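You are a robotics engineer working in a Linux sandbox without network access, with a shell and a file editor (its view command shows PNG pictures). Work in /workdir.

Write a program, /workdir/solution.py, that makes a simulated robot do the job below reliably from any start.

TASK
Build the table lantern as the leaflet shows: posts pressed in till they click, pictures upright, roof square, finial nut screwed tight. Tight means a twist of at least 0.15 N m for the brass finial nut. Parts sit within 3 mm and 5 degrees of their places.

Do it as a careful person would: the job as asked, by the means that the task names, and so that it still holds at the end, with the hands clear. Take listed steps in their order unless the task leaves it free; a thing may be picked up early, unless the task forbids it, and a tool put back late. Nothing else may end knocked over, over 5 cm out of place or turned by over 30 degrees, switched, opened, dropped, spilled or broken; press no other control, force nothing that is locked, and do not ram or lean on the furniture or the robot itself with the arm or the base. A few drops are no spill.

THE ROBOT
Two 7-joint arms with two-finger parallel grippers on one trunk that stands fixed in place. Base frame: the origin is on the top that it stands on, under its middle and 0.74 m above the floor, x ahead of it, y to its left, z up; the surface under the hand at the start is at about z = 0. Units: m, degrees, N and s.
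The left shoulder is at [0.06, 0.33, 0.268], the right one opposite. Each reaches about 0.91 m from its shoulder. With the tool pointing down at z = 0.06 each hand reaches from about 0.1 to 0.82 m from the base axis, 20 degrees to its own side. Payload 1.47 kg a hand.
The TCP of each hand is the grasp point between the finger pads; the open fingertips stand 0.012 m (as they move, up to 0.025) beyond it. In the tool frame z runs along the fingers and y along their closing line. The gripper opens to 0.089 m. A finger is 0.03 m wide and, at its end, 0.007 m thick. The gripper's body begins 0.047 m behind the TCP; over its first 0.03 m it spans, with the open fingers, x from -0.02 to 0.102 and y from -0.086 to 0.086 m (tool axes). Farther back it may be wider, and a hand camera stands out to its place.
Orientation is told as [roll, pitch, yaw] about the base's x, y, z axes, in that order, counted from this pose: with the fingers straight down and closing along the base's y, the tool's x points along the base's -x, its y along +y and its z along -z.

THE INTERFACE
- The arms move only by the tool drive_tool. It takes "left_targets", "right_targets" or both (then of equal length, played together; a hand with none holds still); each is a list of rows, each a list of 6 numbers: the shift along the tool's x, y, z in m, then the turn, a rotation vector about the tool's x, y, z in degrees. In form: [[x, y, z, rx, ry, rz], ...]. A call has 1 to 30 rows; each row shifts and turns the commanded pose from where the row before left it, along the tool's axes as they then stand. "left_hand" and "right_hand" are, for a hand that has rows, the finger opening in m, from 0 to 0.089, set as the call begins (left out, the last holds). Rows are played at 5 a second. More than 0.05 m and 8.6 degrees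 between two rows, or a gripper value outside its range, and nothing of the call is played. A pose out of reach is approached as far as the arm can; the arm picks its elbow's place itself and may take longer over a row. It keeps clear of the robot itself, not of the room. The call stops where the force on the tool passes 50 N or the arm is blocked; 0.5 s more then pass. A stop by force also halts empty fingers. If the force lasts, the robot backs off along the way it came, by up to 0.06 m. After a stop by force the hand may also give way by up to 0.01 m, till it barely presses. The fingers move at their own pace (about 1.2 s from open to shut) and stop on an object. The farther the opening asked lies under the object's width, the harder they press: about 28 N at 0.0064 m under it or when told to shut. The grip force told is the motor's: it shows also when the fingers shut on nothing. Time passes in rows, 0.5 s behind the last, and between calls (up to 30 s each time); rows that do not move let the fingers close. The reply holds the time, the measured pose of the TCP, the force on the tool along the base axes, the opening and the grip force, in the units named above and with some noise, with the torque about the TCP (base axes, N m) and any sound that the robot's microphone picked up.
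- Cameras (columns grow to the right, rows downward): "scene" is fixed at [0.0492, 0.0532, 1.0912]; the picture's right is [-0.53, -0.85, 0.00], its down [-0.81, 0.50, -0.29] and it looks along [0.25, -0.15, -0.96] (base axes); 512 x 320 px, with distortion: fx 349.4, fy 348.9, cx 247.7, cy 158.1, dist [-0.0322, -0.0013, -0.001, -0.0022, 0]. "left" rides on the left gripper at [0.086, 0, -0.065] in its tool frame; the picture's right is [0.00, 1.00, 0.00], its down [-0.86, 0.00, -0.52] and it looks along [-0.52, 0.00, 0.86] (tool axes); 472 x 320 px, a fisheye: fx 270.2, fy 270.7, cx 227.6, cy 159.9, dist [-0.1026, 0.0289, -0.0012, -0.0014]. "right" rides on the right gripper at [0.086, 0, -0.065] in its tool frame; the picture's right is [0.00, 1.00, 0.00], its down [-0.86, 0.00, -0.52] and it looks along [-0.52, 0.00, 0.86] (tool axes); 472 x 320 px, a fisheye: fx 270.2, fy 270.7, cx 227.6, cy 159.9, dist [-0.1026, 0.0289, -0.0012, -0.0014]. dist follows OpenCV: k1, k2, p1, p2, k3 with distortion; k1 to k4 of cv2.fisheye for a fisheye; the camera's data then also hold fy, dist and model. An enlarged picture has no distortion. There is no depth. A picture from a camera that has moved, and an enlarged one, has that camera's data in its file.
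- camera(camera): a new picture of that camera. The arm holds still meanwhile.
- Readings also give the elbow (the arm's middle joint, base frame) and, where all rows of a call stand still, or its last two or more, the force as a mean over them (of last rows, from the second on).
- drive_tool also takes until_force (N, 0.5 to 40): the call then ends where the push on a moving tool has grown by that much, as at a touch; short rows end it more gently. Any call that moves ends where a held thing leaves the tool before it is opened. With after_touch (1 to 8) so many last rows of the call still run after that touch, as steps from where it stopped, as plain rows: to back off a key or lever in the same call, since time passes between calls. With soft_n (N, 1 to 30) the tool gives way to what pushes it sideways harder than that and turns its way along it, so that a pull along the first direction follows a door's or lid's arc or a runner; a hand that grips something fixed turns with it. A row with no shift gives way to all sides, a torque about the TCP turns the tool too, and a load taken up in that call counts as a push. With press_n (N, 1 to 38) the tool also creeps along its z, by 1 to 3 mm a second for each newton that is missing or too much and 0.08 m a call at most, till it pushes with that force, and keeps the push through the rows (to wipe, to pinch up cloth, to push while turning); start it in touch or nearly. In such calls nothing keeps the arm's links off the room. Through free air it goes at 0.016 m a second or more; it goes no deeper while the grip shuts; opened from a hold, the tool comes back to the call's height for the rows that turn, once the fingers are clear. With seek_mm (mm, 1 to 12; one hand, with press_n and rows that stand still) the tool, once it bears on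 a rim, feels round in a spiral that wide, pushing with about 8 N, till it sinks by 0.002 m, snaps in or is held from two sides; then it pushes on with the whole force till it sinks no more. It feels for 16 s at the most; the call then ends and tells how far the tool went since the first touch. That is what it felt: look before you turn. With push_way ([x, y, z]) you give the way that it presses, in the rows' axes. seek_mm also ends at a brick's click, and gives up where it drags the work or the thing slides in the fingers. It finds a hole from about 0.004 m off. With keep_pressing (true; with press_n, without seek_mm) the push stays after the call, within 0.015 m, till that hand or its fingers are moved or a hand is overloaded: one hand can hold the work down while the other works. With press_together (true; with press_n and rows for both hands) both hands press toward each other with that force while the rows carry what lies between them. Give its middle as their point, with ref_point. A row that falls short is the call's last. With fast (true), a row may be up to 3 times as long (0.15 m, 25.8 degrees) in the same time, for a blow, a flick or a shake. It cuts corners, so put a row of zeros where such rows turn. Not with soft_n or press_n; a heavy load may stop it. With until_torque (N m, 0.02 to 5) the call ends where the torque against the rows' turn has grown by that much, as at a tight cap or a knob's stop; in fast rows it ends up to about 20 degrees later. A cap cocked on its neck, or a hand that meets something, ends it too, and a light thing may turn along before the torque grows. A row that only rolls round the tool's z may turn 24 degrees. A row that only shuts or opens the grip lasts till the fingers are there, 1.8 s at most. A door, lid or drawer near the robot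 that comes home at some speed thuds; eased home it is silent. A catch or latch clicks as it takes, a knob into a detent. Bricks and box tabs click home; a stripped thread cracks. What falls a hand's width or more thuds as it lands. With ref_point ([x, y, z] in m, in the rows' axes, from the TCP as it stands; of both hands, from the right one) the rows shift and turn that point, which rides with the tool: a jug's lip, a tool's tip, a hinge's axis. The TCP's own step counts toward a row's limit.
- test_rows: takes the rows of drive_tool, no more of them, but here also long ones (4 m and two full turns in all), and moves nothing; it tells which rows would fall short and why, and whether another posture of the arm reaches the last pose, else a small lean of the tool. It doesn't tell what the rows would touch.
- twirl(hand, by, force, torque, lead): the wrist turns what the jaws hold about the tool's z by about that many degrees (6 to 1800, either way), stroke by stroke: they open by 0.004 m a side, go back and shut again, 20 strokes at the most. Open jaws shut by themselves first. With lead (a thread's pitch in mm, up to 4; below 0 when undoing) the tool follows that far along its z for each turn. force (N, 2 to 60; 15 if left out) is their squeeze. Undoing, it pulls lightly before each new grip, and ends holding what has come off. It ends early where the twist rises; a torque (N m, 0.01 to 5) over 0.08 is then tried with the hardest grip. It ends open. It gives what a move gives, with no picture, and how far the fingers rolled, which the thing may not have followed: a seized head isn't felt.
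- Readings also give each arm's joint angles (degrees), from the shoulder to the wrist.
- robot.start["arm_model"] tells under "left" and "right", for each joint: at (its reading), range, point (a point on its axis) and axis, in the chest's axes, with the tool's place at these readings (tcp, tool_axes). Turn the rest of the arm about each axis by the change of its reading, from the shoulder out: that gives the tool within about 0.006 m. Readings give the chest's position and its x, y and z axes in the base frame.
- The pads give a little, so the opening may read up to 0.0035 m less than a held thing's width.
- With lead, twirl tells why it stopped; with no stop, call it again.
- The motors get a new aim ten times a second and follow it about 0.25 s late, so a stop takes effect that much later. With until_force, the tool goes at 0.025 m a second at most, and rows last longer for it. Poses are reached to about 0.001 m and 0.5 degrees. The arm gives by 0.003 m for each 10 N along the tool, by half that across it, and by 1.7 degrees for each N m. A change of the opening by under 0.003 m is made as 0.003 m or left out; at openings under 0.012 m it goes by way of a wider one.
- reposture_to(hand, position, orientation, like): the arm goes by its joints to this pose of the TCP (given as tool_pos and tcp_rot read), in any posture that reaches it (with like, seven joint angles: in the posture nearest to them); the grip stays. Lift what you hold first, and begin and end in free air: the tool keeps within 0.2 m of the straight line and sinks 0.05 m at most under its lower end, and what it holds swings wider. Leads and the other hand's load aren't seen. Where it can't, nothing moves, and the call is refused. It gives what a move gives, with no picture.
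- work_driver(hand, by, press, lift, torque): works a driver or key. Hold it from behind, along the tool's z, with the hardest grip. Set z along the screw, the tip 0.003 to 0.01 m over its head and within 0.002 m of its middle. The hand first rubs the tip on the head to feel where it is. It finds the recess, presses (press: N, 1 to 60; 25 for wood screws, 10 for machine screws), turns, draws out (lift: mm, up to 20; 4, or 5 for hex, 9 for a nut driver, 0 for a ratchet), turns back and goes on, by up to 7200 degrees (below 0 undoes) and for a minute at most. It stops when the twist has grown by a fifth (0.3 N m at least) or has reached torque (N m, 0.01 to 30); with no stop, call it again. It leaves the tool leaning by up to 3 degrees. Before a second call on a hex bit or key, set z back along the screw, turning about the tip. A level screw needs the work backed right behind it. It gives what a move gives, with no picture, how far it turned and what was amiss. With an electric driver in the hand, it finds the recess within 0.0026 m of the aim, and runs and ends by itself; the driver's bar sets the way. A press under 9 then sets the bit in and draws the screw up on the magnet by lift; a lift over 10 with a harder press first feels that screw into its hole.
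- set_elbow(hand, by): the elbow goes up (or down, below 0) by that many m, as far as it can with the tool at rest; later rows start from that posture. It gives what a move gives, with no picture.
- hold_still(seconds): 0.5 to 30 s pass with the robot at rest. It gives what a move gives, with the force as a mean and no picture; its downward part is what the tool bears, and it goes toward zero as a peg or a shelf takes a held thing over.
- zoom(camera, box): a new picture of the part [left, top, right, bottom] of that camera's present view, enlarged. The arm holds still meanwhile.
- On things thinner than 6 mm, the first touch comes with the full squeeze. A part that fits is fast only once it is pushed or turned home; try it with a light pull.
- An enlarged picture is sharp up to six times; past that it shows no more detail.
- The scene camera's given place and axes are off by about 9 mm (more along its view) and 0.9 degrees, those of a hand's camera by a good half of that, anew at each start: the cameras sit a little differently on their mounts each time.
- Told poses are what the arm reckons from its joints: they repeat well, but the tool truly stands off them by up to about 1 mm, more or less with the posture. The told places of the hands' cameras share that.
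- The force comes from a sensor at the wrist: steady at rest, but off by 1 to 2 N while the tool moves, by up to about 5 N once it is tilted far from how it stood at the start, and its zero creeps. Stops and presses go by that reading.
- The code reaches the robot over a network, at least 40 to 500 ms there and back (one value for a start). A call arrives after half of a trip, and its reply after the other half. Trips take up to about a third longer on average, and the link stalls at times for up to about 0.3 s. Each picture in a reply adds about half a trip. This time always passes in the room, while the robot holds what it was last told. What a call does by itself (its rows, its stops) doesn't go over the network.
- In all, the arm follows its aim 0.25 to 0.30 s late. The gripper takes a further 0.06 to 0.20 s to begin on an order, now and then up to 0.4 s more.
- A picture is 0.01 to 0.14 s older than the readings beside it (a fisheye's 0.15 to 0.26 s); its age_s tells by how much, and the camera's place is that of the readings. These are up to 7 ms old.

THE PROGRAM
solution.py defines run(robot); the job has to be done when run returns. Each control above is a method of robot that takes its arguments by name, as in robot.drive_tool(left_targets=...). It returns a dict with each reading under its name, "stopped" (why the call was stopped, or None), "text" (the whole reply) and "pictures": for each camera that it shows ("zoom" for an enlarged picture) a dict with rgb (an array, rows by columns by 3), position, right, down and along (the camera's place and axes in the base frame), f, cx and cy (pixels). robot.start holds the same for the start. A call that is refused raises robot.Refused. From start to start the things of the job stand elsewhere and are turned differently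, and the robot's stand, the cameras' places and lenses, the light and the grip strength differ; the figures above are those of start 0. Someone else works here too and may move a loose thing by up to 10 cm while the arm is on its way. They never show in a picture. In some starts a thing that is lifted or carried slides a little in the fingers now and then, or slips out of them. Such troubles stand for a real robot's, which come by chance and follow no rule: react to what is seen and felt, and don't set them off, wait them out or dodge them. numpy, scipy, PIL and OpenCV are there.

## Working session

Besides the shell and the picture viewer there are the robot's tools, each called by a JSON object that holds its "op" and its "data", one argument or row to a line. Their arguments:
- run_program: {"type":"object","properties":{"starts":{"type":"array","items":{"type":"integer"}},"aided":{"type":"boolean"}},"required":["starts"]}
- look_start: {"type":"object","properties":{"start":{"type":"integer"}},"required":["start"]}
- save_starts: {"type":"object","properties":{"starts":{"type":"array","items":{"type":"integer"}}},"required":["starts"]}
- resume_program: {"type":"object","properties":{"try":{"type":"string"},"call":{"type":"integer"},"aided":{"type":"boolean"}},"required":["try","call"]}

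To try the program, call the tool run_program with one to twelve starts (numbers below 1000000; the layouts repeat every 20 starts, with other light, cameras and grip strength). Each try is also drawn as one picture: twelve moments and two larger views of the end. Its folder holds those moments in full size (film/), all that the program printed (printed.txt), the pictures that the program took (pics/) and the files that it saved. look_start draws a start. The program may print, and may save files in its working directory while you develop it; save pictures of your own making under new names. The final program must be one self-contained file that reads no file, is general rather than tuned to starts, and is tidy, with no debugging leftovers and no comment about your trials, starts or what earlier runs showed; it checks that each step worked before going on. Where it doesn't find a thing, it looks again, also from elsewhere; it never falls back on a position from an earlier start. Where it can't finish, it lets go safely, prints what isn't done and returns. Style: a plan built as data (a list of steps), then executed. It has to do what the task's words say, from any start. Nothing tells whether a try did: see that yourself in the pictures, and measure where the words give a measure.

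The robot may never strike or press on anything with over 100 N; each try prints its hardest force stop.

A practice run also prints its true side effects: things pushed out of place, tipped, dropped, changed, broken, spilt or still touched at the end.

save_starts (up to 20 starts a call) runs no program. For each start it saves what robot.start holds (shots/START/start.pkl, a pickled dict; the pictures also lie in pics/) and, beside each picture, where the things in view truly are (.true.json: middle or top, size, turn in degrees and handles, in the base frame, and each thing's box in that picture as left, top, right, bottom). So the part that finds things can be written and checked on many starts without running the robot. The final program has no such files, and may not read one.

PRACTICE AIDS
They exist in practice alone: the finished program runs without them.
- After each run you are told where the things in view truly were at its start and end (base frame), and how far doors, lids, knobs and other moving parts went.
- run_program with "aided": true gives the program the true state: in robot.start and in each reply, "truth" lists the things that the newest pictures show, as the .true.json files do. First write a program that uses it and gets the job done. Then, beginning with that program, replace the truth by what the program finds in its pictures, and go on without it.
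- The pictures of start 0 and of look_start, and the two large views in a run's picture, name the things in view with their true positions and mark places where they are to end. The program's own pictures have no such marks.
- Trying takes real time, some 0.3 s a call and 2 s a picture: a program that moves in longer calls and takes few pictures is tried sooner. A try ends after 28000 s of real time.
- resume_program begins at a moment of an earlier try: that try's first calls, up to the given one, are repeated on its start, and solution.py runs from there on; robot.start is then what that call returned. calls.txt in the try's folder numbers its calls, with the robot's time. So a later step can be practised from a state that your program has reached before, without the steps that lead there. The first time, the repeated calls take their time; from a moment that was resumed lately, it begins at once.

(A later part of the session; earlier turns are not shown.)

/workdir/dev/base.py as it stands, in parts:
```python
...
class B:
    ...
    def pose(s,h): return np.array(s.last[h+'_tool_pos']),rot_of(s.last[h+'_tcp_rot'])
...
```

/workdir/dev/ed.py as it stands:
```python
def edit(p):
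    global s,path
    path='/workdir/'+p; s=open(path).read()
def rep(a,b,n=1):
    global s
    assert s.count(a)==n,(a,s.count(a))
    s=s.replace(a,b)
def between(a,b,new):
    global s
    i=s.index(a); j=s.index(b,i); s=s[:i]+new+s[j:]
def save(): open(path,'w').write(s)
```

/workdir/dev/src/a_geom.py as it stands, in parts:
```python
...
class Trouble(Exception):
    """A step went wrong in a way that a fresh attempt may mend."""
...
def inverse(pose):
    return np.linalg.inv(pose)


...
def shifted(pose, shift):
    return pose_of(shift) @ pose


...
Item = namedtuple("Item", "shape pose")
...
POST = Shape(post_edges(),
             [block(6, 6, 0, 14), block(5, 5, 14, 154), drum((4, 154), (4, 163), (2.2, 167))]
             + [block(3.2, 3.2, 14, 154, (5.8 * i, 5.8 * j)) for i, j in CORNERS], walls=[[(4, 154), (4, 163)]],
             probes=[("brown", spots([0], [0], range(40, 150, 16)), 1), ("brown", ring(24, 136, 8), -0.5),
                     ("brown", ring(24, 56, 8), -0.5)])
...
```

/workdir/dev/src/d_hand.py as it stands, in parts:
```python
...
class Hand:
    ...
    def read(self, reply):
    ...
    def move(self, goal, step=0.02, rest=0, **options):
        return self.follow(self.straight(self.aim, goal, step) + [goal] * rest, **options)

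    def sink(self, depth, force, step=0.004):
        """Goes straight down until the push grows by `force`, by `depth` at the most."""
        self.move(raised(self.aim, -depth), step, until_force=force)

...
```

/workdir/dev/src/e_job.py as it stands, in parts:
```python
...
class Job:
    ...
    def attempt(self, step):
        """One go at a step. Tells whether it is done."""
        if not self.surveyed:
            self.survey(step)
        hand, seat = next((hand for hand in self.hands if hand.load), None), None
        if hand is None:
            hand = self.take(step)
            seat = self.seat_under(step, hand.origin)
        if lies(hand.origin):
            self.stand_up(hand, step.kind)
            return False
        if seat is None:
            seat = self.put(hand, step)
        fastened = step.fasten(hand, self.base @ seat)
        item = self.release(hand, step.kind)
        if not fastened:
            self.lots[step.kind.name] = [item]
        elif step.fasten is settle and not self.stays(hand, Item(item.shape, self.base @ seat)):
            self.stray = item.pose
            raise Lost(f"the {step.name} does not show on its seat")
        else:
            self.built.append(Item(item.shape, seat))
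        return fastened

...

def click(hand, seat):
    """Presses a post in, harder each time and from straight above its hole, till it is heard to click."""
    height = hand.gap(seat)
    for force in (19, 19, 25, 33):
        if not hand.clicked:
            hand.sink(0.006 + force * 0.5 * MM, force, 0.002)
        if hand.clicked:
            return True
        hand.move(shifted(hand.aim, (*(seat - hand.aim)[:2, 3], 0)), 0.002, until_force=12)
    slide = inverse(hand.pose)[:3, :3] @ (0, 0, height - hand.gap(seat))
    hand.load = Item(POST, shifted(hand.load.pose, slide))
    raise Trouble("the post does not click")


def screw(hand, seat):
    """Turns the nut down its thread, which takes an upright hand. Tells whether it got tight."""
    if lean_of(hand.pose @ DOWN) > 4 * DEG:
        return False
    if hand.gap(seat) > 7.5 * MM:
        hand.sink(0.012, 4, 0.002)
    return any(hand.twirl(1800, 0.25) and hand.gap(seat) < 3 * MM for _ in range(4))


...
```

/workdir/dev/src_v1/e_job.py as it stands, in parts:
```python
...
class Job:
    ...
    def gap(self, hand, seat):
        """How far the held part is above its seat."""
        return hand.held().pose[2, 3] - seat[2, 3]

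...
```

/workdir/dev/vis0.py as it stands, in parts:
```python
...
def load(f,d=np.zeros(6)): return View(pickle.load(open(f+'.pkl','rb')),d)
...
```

```bash
cd /workdir && grep -h -B1 -A1 -E "until_force=(19|25|33)" runs/024_start*/dev.txt | cut -c1-250 | head -120
```

```text
    touch [-0.5 -0.4 0.4 | [-0.1 -0. ] yaw 0.0]
  #101 187s drive r21 until_force=19 p=[239.9,-105.9,149.5] r=[-0.3,0.0,-52.4] F=[-1.2,-1.1,-1.7] T=[-0.05,0.06,0.0] o=18.1 g=27.8 J=[38,-32,13,159,9,53,-83] heard: snap / stopped in row 6 (right hand): FORCE
    touch [-0.4 -1.5 -1.4 | [-0.3  0. ] yaw 0.0]
--
    touch [-0.6 -0.2 -0.4 | [0.1 0.2] yaw -0.1]
  #117 215s drive r21 until_force=19 p=[301.5,-184.6,135.5] r=[0.1,0.8,-142.3] F=[-4.3,-1.4,1.7] T=[0.14,-0.3,-0.02] o=18.1 g=27.9 J=[21,-32,10,162,7,49,-12] heard: snap / stopped in row 15 (right hand): FORCE
    touch [-3.9 -0.5 -15.9 | [0.1 0.8] yaw -0.0]
--
    touch [0.3 0.4 1.5 | [ 0.2 -0.1] yaw 0.1]
  #135 251s drive l21 until_force=19 p=[381.5,-124.8,136.1] r=[-0.1,0.7,127.8] F=[0.4,-0.1,0.4] T=[-0.36,-0.31,-0.02] o=18.1 g=27.7 J=[-74,-39,117,103,38,62,-22] heard: snap / stopped in row 15 (left hand): FORCE
    touch [3.4 0.7 -13.5 | [ 0.1 -0.7] yaw 0.2]
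--
    touch [-0.1 -0.5 1.3 | [-0.1  0.2] yaw 0.1]
  #152 288s drive l21 until_force=19 p=[319.6,-44.1,149.7] r=[0.0,-0.3,-142.4] F=[-2.1,0.4,0.2] T=[-0.02,0.0,-0.04] o=18.1 g=27.6 J=[-47,-64,82,122,64,84,48] heard: snap / stopped in row 7 (left hand): FORCE
    touch [-1.4 -0.2 -0.4 | [-0.   0.3] yaw -0.0]
--
    touch [0.3 -0.3 1.1 | [0.1 0.1] yaw 0.1]
  #101 183s drive l21 until_force=19 p=[290.8,-87.4,149.6] r=[0.3,0.0,50.7] F=[-2.9,3.1,0.6] T=[-0.06,-0.09,-0.03] o=18.0 g=28.1 J=[18,10,45,122,-9,52,-62] heard: snap / stopped in row 7 (left hand): FORCE
    touch [0.4 0.2 -0.2 | [0.3 0. ] yaw -0.1]
--
    touch [-0.4 -0.2 0.8 | [-0.1  0.1] yaw -0.0]
  #117 209s drive l21 until_force=19 p=[354.9,-10.4,149.8] r=[-0.1,-0.2,140.5] F=[-3.3,2.9,2.5] T=[-0.01,0.04,-0.03] o=18.0 g=27.8 J=[10,3,40,128,-2,50,12] heard: snap / stopped in row 7 (left hand): FORCE
    touch [0.4 -0.5 -1.1 | [-0.1 -0.2] yaw -0.1]
--
    touch [0.8 -0.9 0.7 | [-0.1 -0.1] yaw 0.0]
  #136 238s drive l21 until_force=19 p=[277.5,53.2,149.8] r=[0.3,-0.2,50.7] F=[-2.4,3.0,0.1] T=[-0.15,0.01,0.01] o=18.0 g=28.1 J=[16,-20,35,147,14,51,-89] heard: snap / stopped in row 6 (left hand): FORCE
    touch [1.2 0.7 -0.8 | [ 0.3 -0.2] yaw -0.1]
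--
    touch [0.0 0.1 1.3 | [ 0.2 -0. ] yaw 0.1]
  #152 264s drive l21 until_force=19 p=[213.1,-24.4,157.0] r=[0.3,-0.2,50.9] F=[-2.4,1.7,-0.8] T=[0.02,0.0,-0.01] o=18.0 g=27.8 J=[19,-15,46,140,14,52,-73] heard: snap / stopped in row 6 (left hand): FORCE
    touch [-0.3 0.5 -0.2 | [ 0.3 -0.2] yaw -0.1]
--
    touch [-0.9 0.0 1.2 | [-0.   0.2] yaw -0.1]
  #104 237s drive r21 until_force=19 p=[217.5,-70.2,149.5] r=[-0.1,0.2,-101.2] F=[-2.2,-1.8,1.3] T=[0.02,0.01,-0.01] o=18.1 g=27.8 J=[-3,-51,58,153,46,68,-58] heard: snap / stopped in row 6 (right hand): FORCE
    touch [-1.2 -0.2 -0.3 | [-0.1  0.2] yaw -0.2]
--
    touch [-0.1 -0.1 1.2 | [-0.2 -0. ] yaw 0.3]
  #125 276s drive r21 until_force=19 p=[196.8,-168.5,160.7] r=[-0.1,0.0,-11.0] F=[-0.6,-0.6,-1.8] T=[-0.01,-0.08,-0.03] o=18.1 g=28.1 J=[-76,77,133,165,-46,88,-76] heard: snap / stopped in row 6 (right hand): FORCE
    touch [-0.9 -0.4 0.1 | [-0.1 -0. ] yaw 0.1]
--
    touch [-0.9 0.2 -0.0 | [0.1 0.2] yaw -0.0]
  #143 320s drive r21 until_force=19 p=[295.8,-188.5,148.0] r=[0.0,0.2,-101.2] F=[-0.5,-0.5,0.7] T=[0.0,0.03,-0.01] o=18.1 g=27.8 J=[1,-39,31,160,23,56,-66] heard: snap / stopped in row 7 (right hand): FORCE
    touch [-0.8 -0.1 -1.6 | [-0.   0.2] yaw -0.1]
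--
    touch [1.1 0.4 1.3 | [0.1 0. ] yaw -0.1]
  #161 359s drive l21 until_force=19 p=[316.6,-90.2,149.8] r=[-0.2,-0.2,168.1] F=[-2.1,1.8,1.0] T=[0.0,-0.04,0.0] o=18.1 g=28.2 J=[-51,-37,100,116,42,64,17] heard: snap / stopped in row 7 (left hand): FORCE
    touch [-0.2 0.7 -0.6 | [0.2 0.2] yaw -0.1]
--
    touch [-0.4 -0.5 1.3 | [-0.1 -0. ] yaw 0.2]
  #105 185s drive r21 until_force=19 p=[245.8,-123.9,149.3] r=[-0.2,-0.1,-111.8] F=[-4.1,1.3,-1.1] T=[0.18,-0.06,-0.01] o=18.1 g=27.5 J=[29,-35,20,160,14,54,-32] heard: snap / stopped in row 6 (right hand): FORCE
    touch [-1.0 -1.6 -0.8 | [-0.2 -0.1] yaw 0.2]
--
    touch [0.2 -0.2 1.3 | [0. 0.] yaw -0.0]
  #122 214s drive r21 until_force=19 p=[208.6,-216.9,150.6] r=[-0.3,0.0,-22.3] F=[-2.8,-3.2,0.4] T=[0.02,0.08,-0.02] o=18.1 g=28.5 J=[38,-62,0,174,0,69,-120] heard: snap / stopped in row 7 (right hand): FORCE
    touch [0.2 -0.9 0.1 | [-0.3  0. ] yaw -0.0]
--
    touch [0.0 -1.1 1.6 | [-0.1 -0. ] yaw -0.2]
  #138 241s drive r21 until_force=19 p=[300.7,-254.3,150.0] r=[-0.1,0.0,-112.4] F=[-2.2,-1.8,1.9] T=[0.06,-0.05,0.05] o=18.1 g=27.6 J=[16,-40,2,165,1,56,-51] heard: snap / stopped in row 7 (right hand): FORCE
    touch [-0.0 -1.3 0.1 | [-0.1 -0. ] yaw -0.1]
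--
    touch [-0.3 0.2 1.1 | [-0.  -0.1] yaw -0.2]
  #154 267s drive r21 until_force=19 p=[338.1,-161.7,149.7] r=[-0.2,-0.1,-112.1] F=[-4.1,-2.6,2.6] T=[0.13,-0.07,-0.07] o=18.1 g=27.6 J=[21,-22,10,152,5,50,-41] heard: snap / stopped in row 6 (right hand): FORCE
    touch [0.6 -1.0 -0.1 | [-0.2 -0.1] yaw -0.3]
--
    touch [1.3 1.3 1.2 | [-0.  -0.2] yaw 0.1]
  #102 187s drive l21 until_force=19 p=[181.6,-114.6,135.8] r=[-0.2,0.8,95.3] F=[-0.9,3.8,3.6] T=[-0.31,-0.03,-0.01] o=18.0 g=26.7 J=[13,10,64,127,-13,48,0] heard: snap / stopped in row 14 (left hand): FORCE
    touch [4.8 1.5 -14.3 | [ 0.2 -0.8] yaw 0.0]
--
    touch [1.2 0.4 1.0 | [ 0.1 -0.3] yaw 0.1]
  #119 222s drive l21 until_force=19 p=[281.3,-106.3,135.9] r=[-0.3,0.5,95.5] F=[0.9,-1.3,-0.8] T=[-0.16,-0.1,0.01] o=18.0 g=27.5 J=[16,14,49,121,-14,50,-11] heard: snap / stopped in row 14 (left hand): FORCE
    touch [3.6 1.0 -13.8 | [ 0.3 -0.5] yaw 0.1]
--
    touch [0.4 0.4 0.7 | [-0.  -0.2] yaw -0.2]
  #135 248s drive l21 until_force=19 p=[271.3,-2.8,149.0] r=[0.1,0.2,5.5] F=[0.0,0.7,-0.1] T=[0.11,0.05,0.0] o=18.0 g=27.4 J=[23,-10,34,139,7,49,-122] stopped in row 7 (left hand): FORCE
    touch [0.5 0.5 -1.3 | [-0.1 -0.2] yaw -0.2]
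  #136 251s drive l21 until_force=25 p=[272.9,-1.8,135.7] r=[-0.4,-0.2,5.8] F=[1.0,2.7,0.5] T=[-0.11,-0.12,-0.01] o=18.0 g=27.4 J=[23,-8,34,141,6,46,-122] heard: snap / stopped in row 13 (left hand): FORCE
    touch [-2.1 0.9 -14.6 | [0.4 0.2] yaw 0.1]
--
    touch [-0.9 0.3 1.4 | [-0.1  0.1] yaw -0.2]
  #152 279s drive l21 until_force=19 p=[171.0,-11.9,144.2] r=[0.2,-0.3,5.7] F=[0.1,0.0,-0.8] T=[-0.01,0.01,-0.01] o=18.0 g=27.0 J=[31,-19,41,146,16,49,-114] stopped in row 10 (left hand): FORCE
    touch [-1.0 0.1 -5.4 | [-0.2  0.3] yaw -0.1]
  #153 282s drive l21 until_force=25 p=[171.4,-11.4,135.9] r=[-0.2,-0.1,5.7] F=[-0.7,4.2,3.3] T=[-0.38,-0.09,0.0] o=18.0 g=26.8 J=[31,-18,41,147,16,47,-114] heard: snap / stopped in row 11 (left hand): FORCE
    touch [-1.0 0.6 -13.7 | [0.2 0.1] yaw -0.1]
--
    touch [-1.0 -0.1 1.9 | [0.  0.2] yaw 0.0]
  #99 189s drive r21 until_force=19 p=[308.2,-46.9,150.1] r=[0.0,0.3,-91.2] F=[-0.5,0.7,-1.9] T=[-0.03,0.05,-0.04] o=18.0 g=27.9 J=[25,-13,23,143,7,49,-46] heard: snap / stopped in row 7 (right hand): FORCE
    touch [-0.8 -0.1 0.3 | [-0.   0.3] yaw -0.1]
--
    touch [-1.1 0.2 1.1 | [0.1 0.2] yaw -0.2]
  #117 224s drive l21 until_force=19 p=[208.2,-46.1,151.7] r=[0.1,-0.2,-1.2] F=[0.2,-0.6,-0.5] T=[0.06,0.03,-0.01] o=18.0 g=27.7 J=[14,-11,54,137,12,50,-122] stopped in row 5 (left hand): FORCE
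    touch [-1.7 0.5 1.2 | [-0.1  0.2] yaw -0.2]
  #118 227s drive l21 until_force=25 p=[208.8,-45.2,136.2] r=[-0.3,-0.6,-1.2] F=[1.6,0.5,0.0] T=[0.05,-0.14,-0.01] o=18.0 g=27.6 J=[13,-9,55,139,10,46,-120] heard: snap / stopped in row 14 (left hand): FORCE
    touch [-3.2 0.6 -14.3 | [0.3 0.6] yaw -0.2]
--
    touch [-0.2 0.2 1.7 | [0.  0.1] yaw -0.1]
  #134 255s drive l21 until_force=19 p=[204.3,-145.8,150.0] r=[0.1,0.0,-1.4] F=[-0.5,1.9,-1.3] T=[0.03,0.02,-0.01] o=18.0 g=27.7 J=[22,17,55,117,-18,54,-96] heard: snap / stopped in row 6 (left hand): FORCE
    touch [0.8 0.5 0.4 | [-0.1  0. ] yaw -0.1]
--
    touch [-0.3 0.2 0.9 | [ 0.1 -0.1] yaw -0.3]
  #151 290s drive l21 until_force=19 p=[304.4,-148.8,149.9] r=[-0.1,0.1,88.6] F=[1.0,1.1,0.8] T=[0.0,0.05,-0.01] o=18.0 g=28.1 J=[16,27,54,107,-26,59,-11] heard: snap / stopped in row 8 (left hand): FORCE
    touch [0.4 0.7 -0.4 | [ 0.1 -0.1] yaw -0.3]
--
    touch [-0.2 0.3 1.0 | [-0.  -0.1] yaw -0.1]
  #139 288s drive l21 until_force=19 p=[280.5,-191.9,137.0] r=[-0.2,0.5,87.2] F=[-0.8,2.1,1.3] T=[-0.22,0.02,-0.04] o=18.1 g=28.2 J=[19,39,60,100,-38,63,-2] heard: snap / stopped in row 15 (left hand): FORCE
    touch [-3.4 -0.4 -12.4 | [-0.2  0.5] yaw -0.1]
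--
    touch [0.2 -0.0 1.6 | [ 0.  -0.1] yaw -0.2]
  #159 328s drive r21 until_force=19 p=[379.9,-195.7,149.5] r=[-0.1,0.1,-93.1] F=[-0.1,0.2,0.2] T=[0.03,-0.01,0.01] o=18.1 g=27.9 J=[-4,-19,26,148,11,50,-73] stopped in row 7 (right hand): FORCE
    touch [0.6 0.3 -0.2 | [ 0.1 -0.1] yaw -0.2]
  #160 332s drive r21 until_force=25 p=[379.8,-195.2,136.3] r=[0.0,0.1,-93.1] F=[-0.4,-0.6,1.0] T=[0.04,-0.01,0.0] o=18.1 g=28.6 J=[-4,-18,26,150,11,47,-73] heard: snap / stopped in row 14 (right hand): FORCE
    touch [1.1 0.2 -13.4 | [ 0.  -0.1] yaw -0.2]
--
    touch [-0.1 -0.3 0.5 | [-0.  -0.1] yaw -0.2]
  #177 363s drive l21 until_force=19 p=[386.2,-96.5,149.2] r=[0.0,-0.2,177.1] F=[-0.2,0.4,-0.4] T=[-0.07,-0.03,-0.01] o=18.1 g=27.6 J=[-65,-52,98,104,54,75,15] stopped in row 8 (left hand): FORCE
    touch [-0.2 -0.1 -1.0 | [-0.  -0.2] yaw -0.2]
  #178 367s drive l21 until_force=25 p=[387.4,-96.1,136.8] r=[0.2,0.2,177.2] F=[1.4,1.2,0.8] T=[-0.06,-0.07,-0.01] o=18.1 g=27.7 J=[-66,-53,99,105,55,73,15] heard: snap / stopped in row 15 (left hand): FORCE
    touch [-2.4 -0.1 -13.4 | [0.2 0.2] yaw -0.1]
--
    touch [0.7 -0.2 1.5 | [-0.  -0.1] yaw 0.1]
  #197 406s drive l21 until_force=19 p=[284.6,-90.5,146.6] r=[0.2,-0.3,-2.8] F=[-0.4,1.2,-5.5] T=[-0.05,0.0,-0.05] o=18.1 g=28.1 J=[26,9,37,123,-7,51,-115] heard: snap / stopped in row 8 (left hand): FORCE
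```

```bash
cd /workdir && awk '/STEP post 3/,0' runs/027_start48/dev.txt | cut -c1-230 | head -70
```

```text
STEP post 3
    chose right [369.5 81.1 142.0 | [0. 0.] yaw -110.6] lean 0 polar [  0.51 163.63] room 12.8 cost 27.8
  #209 370s drive r10 right_hand=0.04 p=[369.4,81.0,250.2] r=[-0.1,-0.2,-110.5] F=[0.3,-0.2,-0.2] T=[0.05,0.04,-0.01] o=40.0 g=0.1 J=[19,10,37,104,-6,69,-12] 
    fit 210 POST [369.0 80.4 8.0 | [0. 0.] yaw -110.8] d=[ 0.8 -0.2  0. ] [ 0.   0.  -0.2] score 0.77 n 87
  #211 372s drive r3  p=[368.7,80.4,210.2] r=[0.2,-0.1,-111.0] F=[0.1,-0.5,-0.2] T=[0.1,0.01,0.0] o=40.0 g=0.0 J=[19,11,37,109,-8,63,-10] 
  #212 375s drive r4 until_force=6 p=[369.0,80.2,141.9] r=[-0.1,0.2,-110.9] F=[0.2,-0.3,-0.1] T=[0.06,0.02,0.0] o=40.0 g=0.0 J=[20,16,35,114,-12,52,-8] 
  #213 376s drive r2 right_hand=0.0 p=[368.9,80.2,141.6] r=[-0.1,0.2,-110.9] F=[0.3,-0.3,-0.1] T=[0.06,0.03,-0.01] o=17.9 g=28.7 J=[20,16,35,114,-12,52,-8] 
  #214 378s drive r4  p=[369.0,80.0,172.3] r=[-0.1,0.2,-110.9] F=[0.1,-0.2,-0.5] T=[0.04,0.01,-0.01] o=17.9 g=27.8 J=[20,14,36,112,-9,57,-9] 
  #216 383s drive r24  p=[288.0,-257.0,199.1] r=[0.1,-0.1,-164.6] F=[0.2,-0.5,-0.7] T=[0.09,0.02,-0.01] o=17.9 g=28.0 J=[0,-50,15,160,12,69,-9] 
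    fit 217 POST [286.3 -256.2 64.4 | [ 0.1 -0.5] yaw -164.6] d=[ 0.6 -1.4  6.9] [ 0.  -0.4 -0. ] score 0.53 n 94
    fit 217 POST [283.0 -257.2 63.8 | [ 0.1 -1.3] yaw -164.6] d=[ 2.2 -1.4  6.3] [ 0.  -1.2 -0. ] score 0.57 n 95
    in hand moved [-4.9 -0.7  1.7] [0. 0. 0.]
    fit 218 BASE+SOCK+CAND+POST [323.0 -195.5 0.0 | [0. 0.] yaw 15.4] d=[-0.1 -0.1  0. ] [0.  0.  0.1] score 0.73 n 193
  #219 386s drive r3  p=[292.7,-256.8,171.6] r=[0.0,-0.1,-164.6] F=[0.2,-0.3,-0.5] T=[0.06,0.03,-0.01] o=17.9 g=27.7 J=[1,-46,16,163,13,63,-9] 
  #220 387s drive r11 until_force=4 p=[293.5,-256.8,164.7] r=[0.1,-0.2,-164.6] F=[0.0,-0.5,0.1] T=[0.06,0.02,0.0] o=17.9 g=27.8 J=[1,-46,16,164,13,62,-9] stopped in row 4 (right hand): FORCE
    touch [-0.1 0.9 13.4 | [ 0.1 -0.2] yaw 0.0]
  #221 388s drive r9 until_force=9 p=[294.0,-256.6,164.5] r=[0.1,-0.1,-164.6] F=[0.5,0.1,-0.3] T=[0.01,0.0,-0.01] o=17.9 g=28.3 J=[1,-46,16,164,13,62,-9] stopped in row 3 (right hand): FORCE
    touch [-0.9 0.8 13.2 | [ 0.1 -0.1] yaw 0.0]
  #222 389s drive r2  p=[294.4,-256.4,167.6] r=[0.1,-0.2,-164.6] F=[0.3,-0.2,-0.6] T=[0.04,0.03,-0.01] o=17.9 g=28.1 J=[1,-46,16,163,13,62,-9] 
  #223 391s drive r10 until_force=4 p=[294.1,-256.1,151.6] r=[-0.2,0.1,-164.7] F=[0.0,-0.1,0.5] T=[0.08,-0.02,-0.02] o=17.9 g=27.8 J=[1,-44,17,165,14,58,-9] stopped in row 7 (right hand): FORCE
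    touch [-1.6 -0.4 0.3 | [-0.2  0.1] yaw -0.1]
  #224 393s drive r21 until_force=19 p=[294.5,-256.0,151.1] r=[-0.3,0.0,-164.7] F=[-0.7,0.0,1.1] T=[0.15,0.1,-0.03] o=17.9 g=28.0 J=[1,-44,17,165,14,58,-9] stopped in row 6 (right hand): FORCE
    touch [-1.8 -0.6 -0.2 | [-0.3  0. ] yaw -0.1]
  #225 397s drive r21 until_force=25 p=[297.8,-254.7,136.3] r=[-0.1,0.7,-164.7] F=[-1.2,-0.3,0.3] T=[0.09,-0.07,-0.03] o=17.9 g=28.0 J=[2,-42,17,167,14,54,-9] stopped in row 16 (right hand): FORCE
    touch [-7.0 -0.5 -15.0 | [-0.1  0.7] yaw -0.1]
  #226 399s drive r21 until_force=33 p=[298.8,-254.1,135.7] r=[0.1,0.6,-164.7] F=[-2.9,-1.1,2.5] T=[0.14,-0.27,-0.01] o=17.9 g=27.6 J=[2,-41,18,167,14,54,-9] stopped in row 9 (right hand): FORCE
    touch [-7.9 -0.3 -15.6 | [0.1 0.6] yaw -0.1]
post 3: the post does not click
=== state r226 at call 226
  #227 401s hold_ r0 seconds=1.5 p=[298.1,-254.5,135.9] r=[0.0,1.0,-164.7] F=[-0.5,0.2,0.5] T=[0.11,-0.24,-0.01] o=17.9 g=28.0 J=[2,-42,17,167,14,54,-9] 
  #228 403s drive r4  p=[297.6,-255.4,166.1] r=[0.1,0.6,-164.8] F=[0.6,-0.2,-1.0] T=[0.05,0.07,-0.01] o=17.9 g=28.0 J=[2,-45,16,164,13,61,-9] 
  #230 408s drive r26  p=[290.9,-260.6,200.4] r=[-0.3,-0.1,105.3] F=[0.1,-0.4,-0.5] T=[0.08,0.0,-0.01] o=17.9 g=27.3 J=[-25,-58,35,158,30,77,62] 
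    fit 231 POST [289.2 -248.3 72.6 | [-0.3 -3.2] yaw 105.3] d=[ 0.2 -0.3 15.3] [-0.  -3.1 -0. ] score 0.46 n 70
    fit 231 POST [286.0 -236.3 61.2 | [-0.3 -9.1] yaw 105.3] d=[-1.1 -0.3  2.4] [-0. -9. -0.] score 0.48 n 103
    in hand moved [0. 0. 0.] [0. 0. 0.]
    fit 232 BASE+SOCK+CAND+POST [322.5 -195.1 0.0 | [0. 0.] yaw 14.8] d=[-0.4  0.5  0. ] [ 0.   0.  -0.5] score 0.71 n 171
  #233 411s drive r3  p=[289.9,-259.8,171.2] r=[-0.2,0.0,104.9] F=[0.0,-0.5,-0.2] T=[0.09,-0.01,0.0] o=17.9 g=27.7 J=[-24,-58,38,162,33,72,62] 
  #234 413s drive r10 until_force=4 p=[289.4,-259.7,149.3] r=[-0.1,-0.1,104.9] F=[-0.5,-0.4,0.8] T=[0.03,0.04,0.0] o=17.9 g=27.8 J=[-23,-56,40,165,35,68,62] stopped in row 7 (right hand): FORCE
    touch [0.9 -2.4 -2.0 | [-0.1 -0.1] yaw 0.1]
  #235 414s drive r21 until_force=19 p=[290.3,-259.5,149.3] r=[-0.1,0.0,105.0] F=[-0.2,-0.8,0.2] T=[0.09,0.02,0.0] o=17.9 g=28.0 J=[-23,-55,40,164,35,67,62] stopped in row 6 (right hand): FORCE
    touch [0.6 -3.3 -2.0 | [-0.1 -0. ] yaw 0.2]
  #236 416s drive r21 until_force=25 p=[290.4,-259.3,149.3] r=[-0.2,0.0,104.7] F=[0.1,-0.5,0.3] T=[0.07,-0.03,0.0] o=17.9 g=27.8 J=[-23,-55,40,164,35,67,63] stopped in row 7 (right hand): FORCE
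    touch [0.8 -3.7 -2.0 | [-0.2 -0. ] yaw -0.1]
  #237 419s drive r21 until_force=33 p=[291.3,-259.1,149.2] r=[0.1,0.0,105.0] F=[0.5,-0.3,0.2] T=[0.07,0.01,-0.01] o=17.9 g=28.3 J=[-23,-54,40,164,35,67,63] stopped in row 9 (right hand): FORCE
    touch [0.8 -3.9 -2.1 | [0.1 0. ] yaw 0.2]
post 3: the post does not click
=== state r237 at call 237
  #238 421s hold_ r0 seconds=1.5 p=[289.6,-259.7,149.1] r=[-0.5,-0.1,105.0] F=[0.2,-0.1,-0.2] T=[0.04,-0.01,0.0] o=17.9 g=27.5 J=[-23,-56,40,165,35,67,63] 
  #239 422s drive r4  p=[289.6,-259.6,179.4] r=[-0.4,-0.1,105.0] F=[-0.2,-0.2,-0.5] T=[0.05,-0.04,-0.01] o=17.9 g=28.1 J=[-23,-58,36,161,32,73,63] 
  #241 424s drive r3  p=[288.4,-260.4,200.3] r=[-0.1,0.0,104.5] F=[0.0,-0.4,-0.3] T=[0.08,-0.02,0.0] o=17.9 g=28.1 J=[-24,-58,34,158,29,77,64] 
    fit 242 POST [289.1 -261.1 42.9 | [-0.1  2.1] yaw 104.5] d=[ -0.6   0.4 -14.2] [-0.   2.1 -0. ] score 0.56 n 107
    in hand moved [ 5.5  0.2 22.1] [0.  2.1 0. ]
    fit 243 BASE+SOCK+CAND+POST [321.9 -195.3 0.0 | [0. 0.] yaw 15.0] d=[-0.7 -0.   0. ] [0.  0.  0.2] score 0.72 n 159
  #244 425s drive r1  p=[288.2,-261.3,193.0] r=[-0.4,-2.3,105.0] F=[0.1,-0.3,-0.4] T=[0.06,0.0,-0.01] o=17.9 g=27.7 J=[-24,-58,33,160,30,76,62] 
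  #245 428s drive r10 until_force=4 p=[288.6,-260.9,152.6] r=[-0.4,-2.2,105.1] F=[0.2,-0.3,-0.1] T=[0.05,0.02,0.0] o=17.9 g=27.4 J=[-22,-55,37,165,34,68,62] 
    touch [0.5 -2.4 -20.7 | [-0.4 -0.1] yaw 0.1]
post 3: the post 3 does not go in
=== state r245 at call 245
  #246 430s hold_ r0 seconds=1.5 p=[288.7,-260.9,152.9] r=[-0.4,-2.2,105.1] F=[0.2,-0.4,-0.1] T=[0.06,0.02,0.0] o=17.9 g=27.8 J=[-22,-55,37,165,34,68,62] 
  #247 431s drive r4  p=[288.4,-260.6,183.1] r=[0.0,-2.2,105.0] F=[0.2,-0.5,-0.5] T=[0.1,0.01,0.0] o=17.9 g=28.1 J=[-24,-57,34,161,31,74,62] 
  #249 438s drive r30  p=[285.5,-252.5,370.1] r=[0.0,-0.2,-89.4] F=[0.2,-0.3,-0.6] T=[0.06,0.01,0.0] o=17.9 g=27.9 J=[25,-46,-4,131,-3,95,-68] 
  #250 440s drive r9  p=[285.5,-250.9,221.7] r=[0.1,-0.1,-74.9] F=[0.1,-0.3,-0.4] T=[0.06,0.01,0.0] o=17.9 g=28.0 J=[28,-49,-7,157,-6,72,-80] 
    fit 251 POST [285.0 -251.4 45.3 | [0.1 1.4] yaw -74.9] d=[  0.   -0.4 -11. ] [ 0.  -0.7 -0. ] score 0.48 n 107
    fit 251 POST [289.9 -268.1 70.1 | [ 0.1 -4. ] yaw -74.9] d=[ 4.  -0.1 13.7] [-0. -6. -0.] score 0.49 n 106
    in hand moved [0. 0. 0.] [ 0. -0.  0.]
    fit 252 BASE+SOCK+CAND+POST [322.3 -195.2 0.0 | [0. 0.] yaw 15.0] d=[ 0.4 -0.   0. ] [ 0.  0. -0.] score 0.94 n 171
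  #253 442s drive r3  p=[285.8,-251.3,192.9] r=[0.2,-1.9,-74.9] F=[0.3,-0.2,-0.4] T=[0.05,0.04,0.0] o=17.9 g=28.1 J=[28,-48,-6,161,-7,67,-79] 
  #254 445s drive r10 until_force=4 p=[286.4,-251.8,152.6] r=[0.1,-1.9,-74.9] F=[0.4,-0.3,-0.4] T=[0.07,0.05,0.0] o=17.9 g=27.8 J=[28,-45,-7,166,-8,59,-78] 
    touch [-0.3 0.5 -20.7 | [0.1 0.2] yaw 0.1]
post 3: the post 3 does not go in
```

```bash
cd /workdir && cp -r dev/src dev/src_v7 && cat > /tmp/e.py <<'EOF'
exec(open('/workdir/dev/ed.py').read())
edit('dev/src/e_job.py')
between('def click(hand, seat):','def screw(hand, seat):','''def click(hand, seat):
    """Presses a post in, harder each time and from straight above its hole. Tells whether it clicked.

    A hard press slides the post up against the palm, whose height then shows if it stands in its hole at all.
    """
    height = hand.gap(seat)
    for force in (19, 19, 25, 33):
        if not hand.clicked:
            hand.sink(0.04, force, 0.002)
        if hand.clicked:
            return True
        hand.move(shifted(hand.aim, (*(seat - hand.aim)[:2, 3], 0)), 0.002, until_force=12)
    slide = inverse(hand.pose)[:3, :3] @ (0, 0, height - hand.gap(seat))
    hand.load = Item(POST, shifted(hand.load.pose, slide))
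    if hand.pose[2, 3] - seat[2, 3] > POST.top - 0.040:
        raise Trouble("the post does not click")
    return hand.clicked


''')
rep('''            self.lots[step.kind.name] = [item]
        elif''','''            self.lots[step.kind.name], self.stray = [item], item.pose
        elif''')
save()
EOF
python3 /tmp/e.py && python3 dev/build.py && sed -i 's/g\.lean/g.penalty/g' dev/t20.py && cat dev/t20.py && timeout 500 python3 dev/t20.py 2>&1 | tail -30
```

```text
built 1609 lines
"""offline: which grasp would be chosen first in every layout"""
exec(open('/workdir/dev/sv.py').read()); from lay import things; import time
for s in range(20):
    st=pickle.load(open(f'/workdir/shots/{s}/start.pkl','rb')); job=Job(Fake(st))
    T=[Item(NAMES[t['name']],flat(*t['centre'][:2],t['foot_top_z'][0],(t['yaw']+90*(t['name']=='leaflet'))*DEG)) for t in things(s) if t['name'] in NAMES]
    job.base=next(i.pose for i in T if i.shape is BASE); job.lots={'all':[i for i in T if i.shape is not BASE]}; job.missing=set()
    P=np.vstack([carry(p,s_.points) for s_,p in T]); job.far=max(.7,P[:,0].max()); job.right=min(-.7,P[:,1].min())
    for h in job.hands: h.aim=h.pose=h.from_polar([.33,h.side*50*DEG,.38,150*DEG,0,0,0])
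    out=[]; t0=time.time()
    for step in PLAN:
        G=sorted((g for i in job.loose() if i.shape is step.kind.shape for g in job.grasps(step,i)),key=lambda g:g.cost)
        if G:
            g=G[0]; out.append(f"{step.name[:3]}{g.hand.name[0]}{g.penalty or ''}:{g.cost*1e3:.0f}/{min(99,1e3*g.hand.room(g.tool,step.kind.gap,job.obstacles([g.tool],.3,g.item))):.0f}"); job.lots['all']=[i for i in job.lots['all'] if i is not g.item]
        job.built.append(Item(step.kind.shape,step.seat))
    print(s,' '.join(out),round(time.time()-t0))
0 socr:32/13 canl:34/17 posr:33/13 posl:30/13 posl:31/13 posl:37/99 panr:27/11 panr:25/11 panr:23/43 panr:23/60 topr:28/90 roor:28/99 finl0.013:46/90 4
1 socr0.0065:32/24 canr:33/43 posr:29/13 posr:31/13 posr:34/13 posl:36/96 panr:25/11 panr:28/11 panr:31/11 panr:29/59 topr:25/85 roor:32/99 finr:25/91 3
2 socl0.0065:37/99 canr:26/12 posl:35/14 posl:30/13 posl:27/13 posl:33/99 panr:29/11 panr:29/11 panr:25/11 panr:24/45 topr:25/92 roor:32/71 finl:31/99 3
3 socl:30/17 canl:27/87 posl:32/13 posl:30/13 posl:29/14 posl:29/58 panr:27/11 panr:30/11 panr:28/11 panr:23/44 topr:25/99 roor:34/91 finl:28/55 4
4 socl:32/16 canr:30/85 posl:29/14 posr:33/13 posr:34/13 posl:31/99 panr:21/11 panr:19/40 panr:23/11 panr:25/78 topr:20/66 roor:34/40 finr:30/26 4
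5 socr:32/20 canl:31/67 posr:29/13 posr:30/14 posl:30/13 posl:28/72 panr:23/11 panr:25/11 panr:28/11 panr:29/78 topr0.0065:27/88 roor:28/99 finl:31/79 3
6 socl:31/12 canl:28/26 posl:28/13 posl:33/13 posl:31/58 posl:26/96 panr:23/11 panr:28/8 panr:30/40 panr:31/60 topr:23/92 roor:31/94 finl:28/54 4
7 socl0.011:39/34 canl:31/17 posl:24/13 posl:28/57 posl:33/13 posl:29/96 panr:24/11 panr:21/11 panr:22/81 panr0.0065:31/48 topr:22/88 roor:26/99 finr:30/48 3
8 socr:19/15 canr:22/44 posr:25/13 posr:28/13 posr:30/13 posr:32/96 panr:25/11 panr:24/11 panr:20/11 panr:21/25 topr0.0065:29/99 roor:28/99 finr:19/12 3
9 socl:34/10 canr:25/15 posr:30/13 posl:32/13 posl:29/13 posl:35/96 panr:23/11 panr:24/11 panr:22/10 panr:24/99 topr:19/99 roor:33/99 finr:26/24 4
10 socr:26/23 canr0.0065:37/19 posr:28/13 posr:31/13 posl:29/13 posr:31/65 panr:26/11 panr:28/43 panr:25/8 panr:24/56 topr:21/99 roor:29/99 finr:32/6 4
11 socl:32/22 canr:29/45 posr:34/13 posl:34/14 posl:29/13 posl:32/96 panr:29/11 panr:31/11 panr:28/11 panr:25/69 topr0.0065:35/99 roor:37/99 finr:33/99 3
12 socr:20/87 canr:31/46 posr:29/13 posr:29/13 posr:30/13 posr:33/93 panr:20/11 panr:20/11 panr:22/11 panr:24/30 topr:17/99 roor:27/99 finr:29/6 4
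13 socl:27/26 canr:28/19 posr:29/13 posr:31/13 posl:27/13 posl:26/96 panr:22/11 panr:26/11 panr:27/11 panr:22/45 topr:22/84 roor:31/99 finr0.013:40/29 3
14 socr:32/12 canl:32/38 posr:32/13 posr:35/12 posl:34/13 posl:29/99 panr:31/11 panr:35/11 panr:35/11 panr:30/36 topr0.0065:39/99 roor:33/99 finl:32/99 3
15 socr:26/36 canr:25/26 posr:30/13 posr:32/13 posl:31/13 posl:27/96 panr:21/11 panr:25/11 panr:28/11 panr:23/59 topr:21/81 roor:30/99 finl0.013:43/63 3
16 socr:30/32 canl:35/63 posl:31/13 posr:33/13 posr:41/13 posl:34/96 panr:23/10 panr:25/11 panr:27/43 panr:28/50 topr:22/99 roor:30/81 finr:32/36 3
17 socr:31/13 canr:26/99 posr:28/13 posr:29/13 posr:32/14 posr:33/94 panr:19/11 panr:22/11 panr:23/11 panr:24/77 topr0.0065:21/99 roor:28/99 finr:23/21 4
18 socl:33/39 canr:23/58 posl:30/13 posr:33/13 posl:38/13 posl:33/96 panr:22/11 panr:24/40 panr:27/11 panr:27/10 topr:22/99 roor:31/99 finr:29/41 3
19 socr:23/80 canr:32/34 posr:33/13 posl:31/13 posl:35/13 posl:53/68 panr:29/11 panr:25/11 panr:23/33 panr:38/90 topr:24/99 roor:29/66 finr:30/20 4
```

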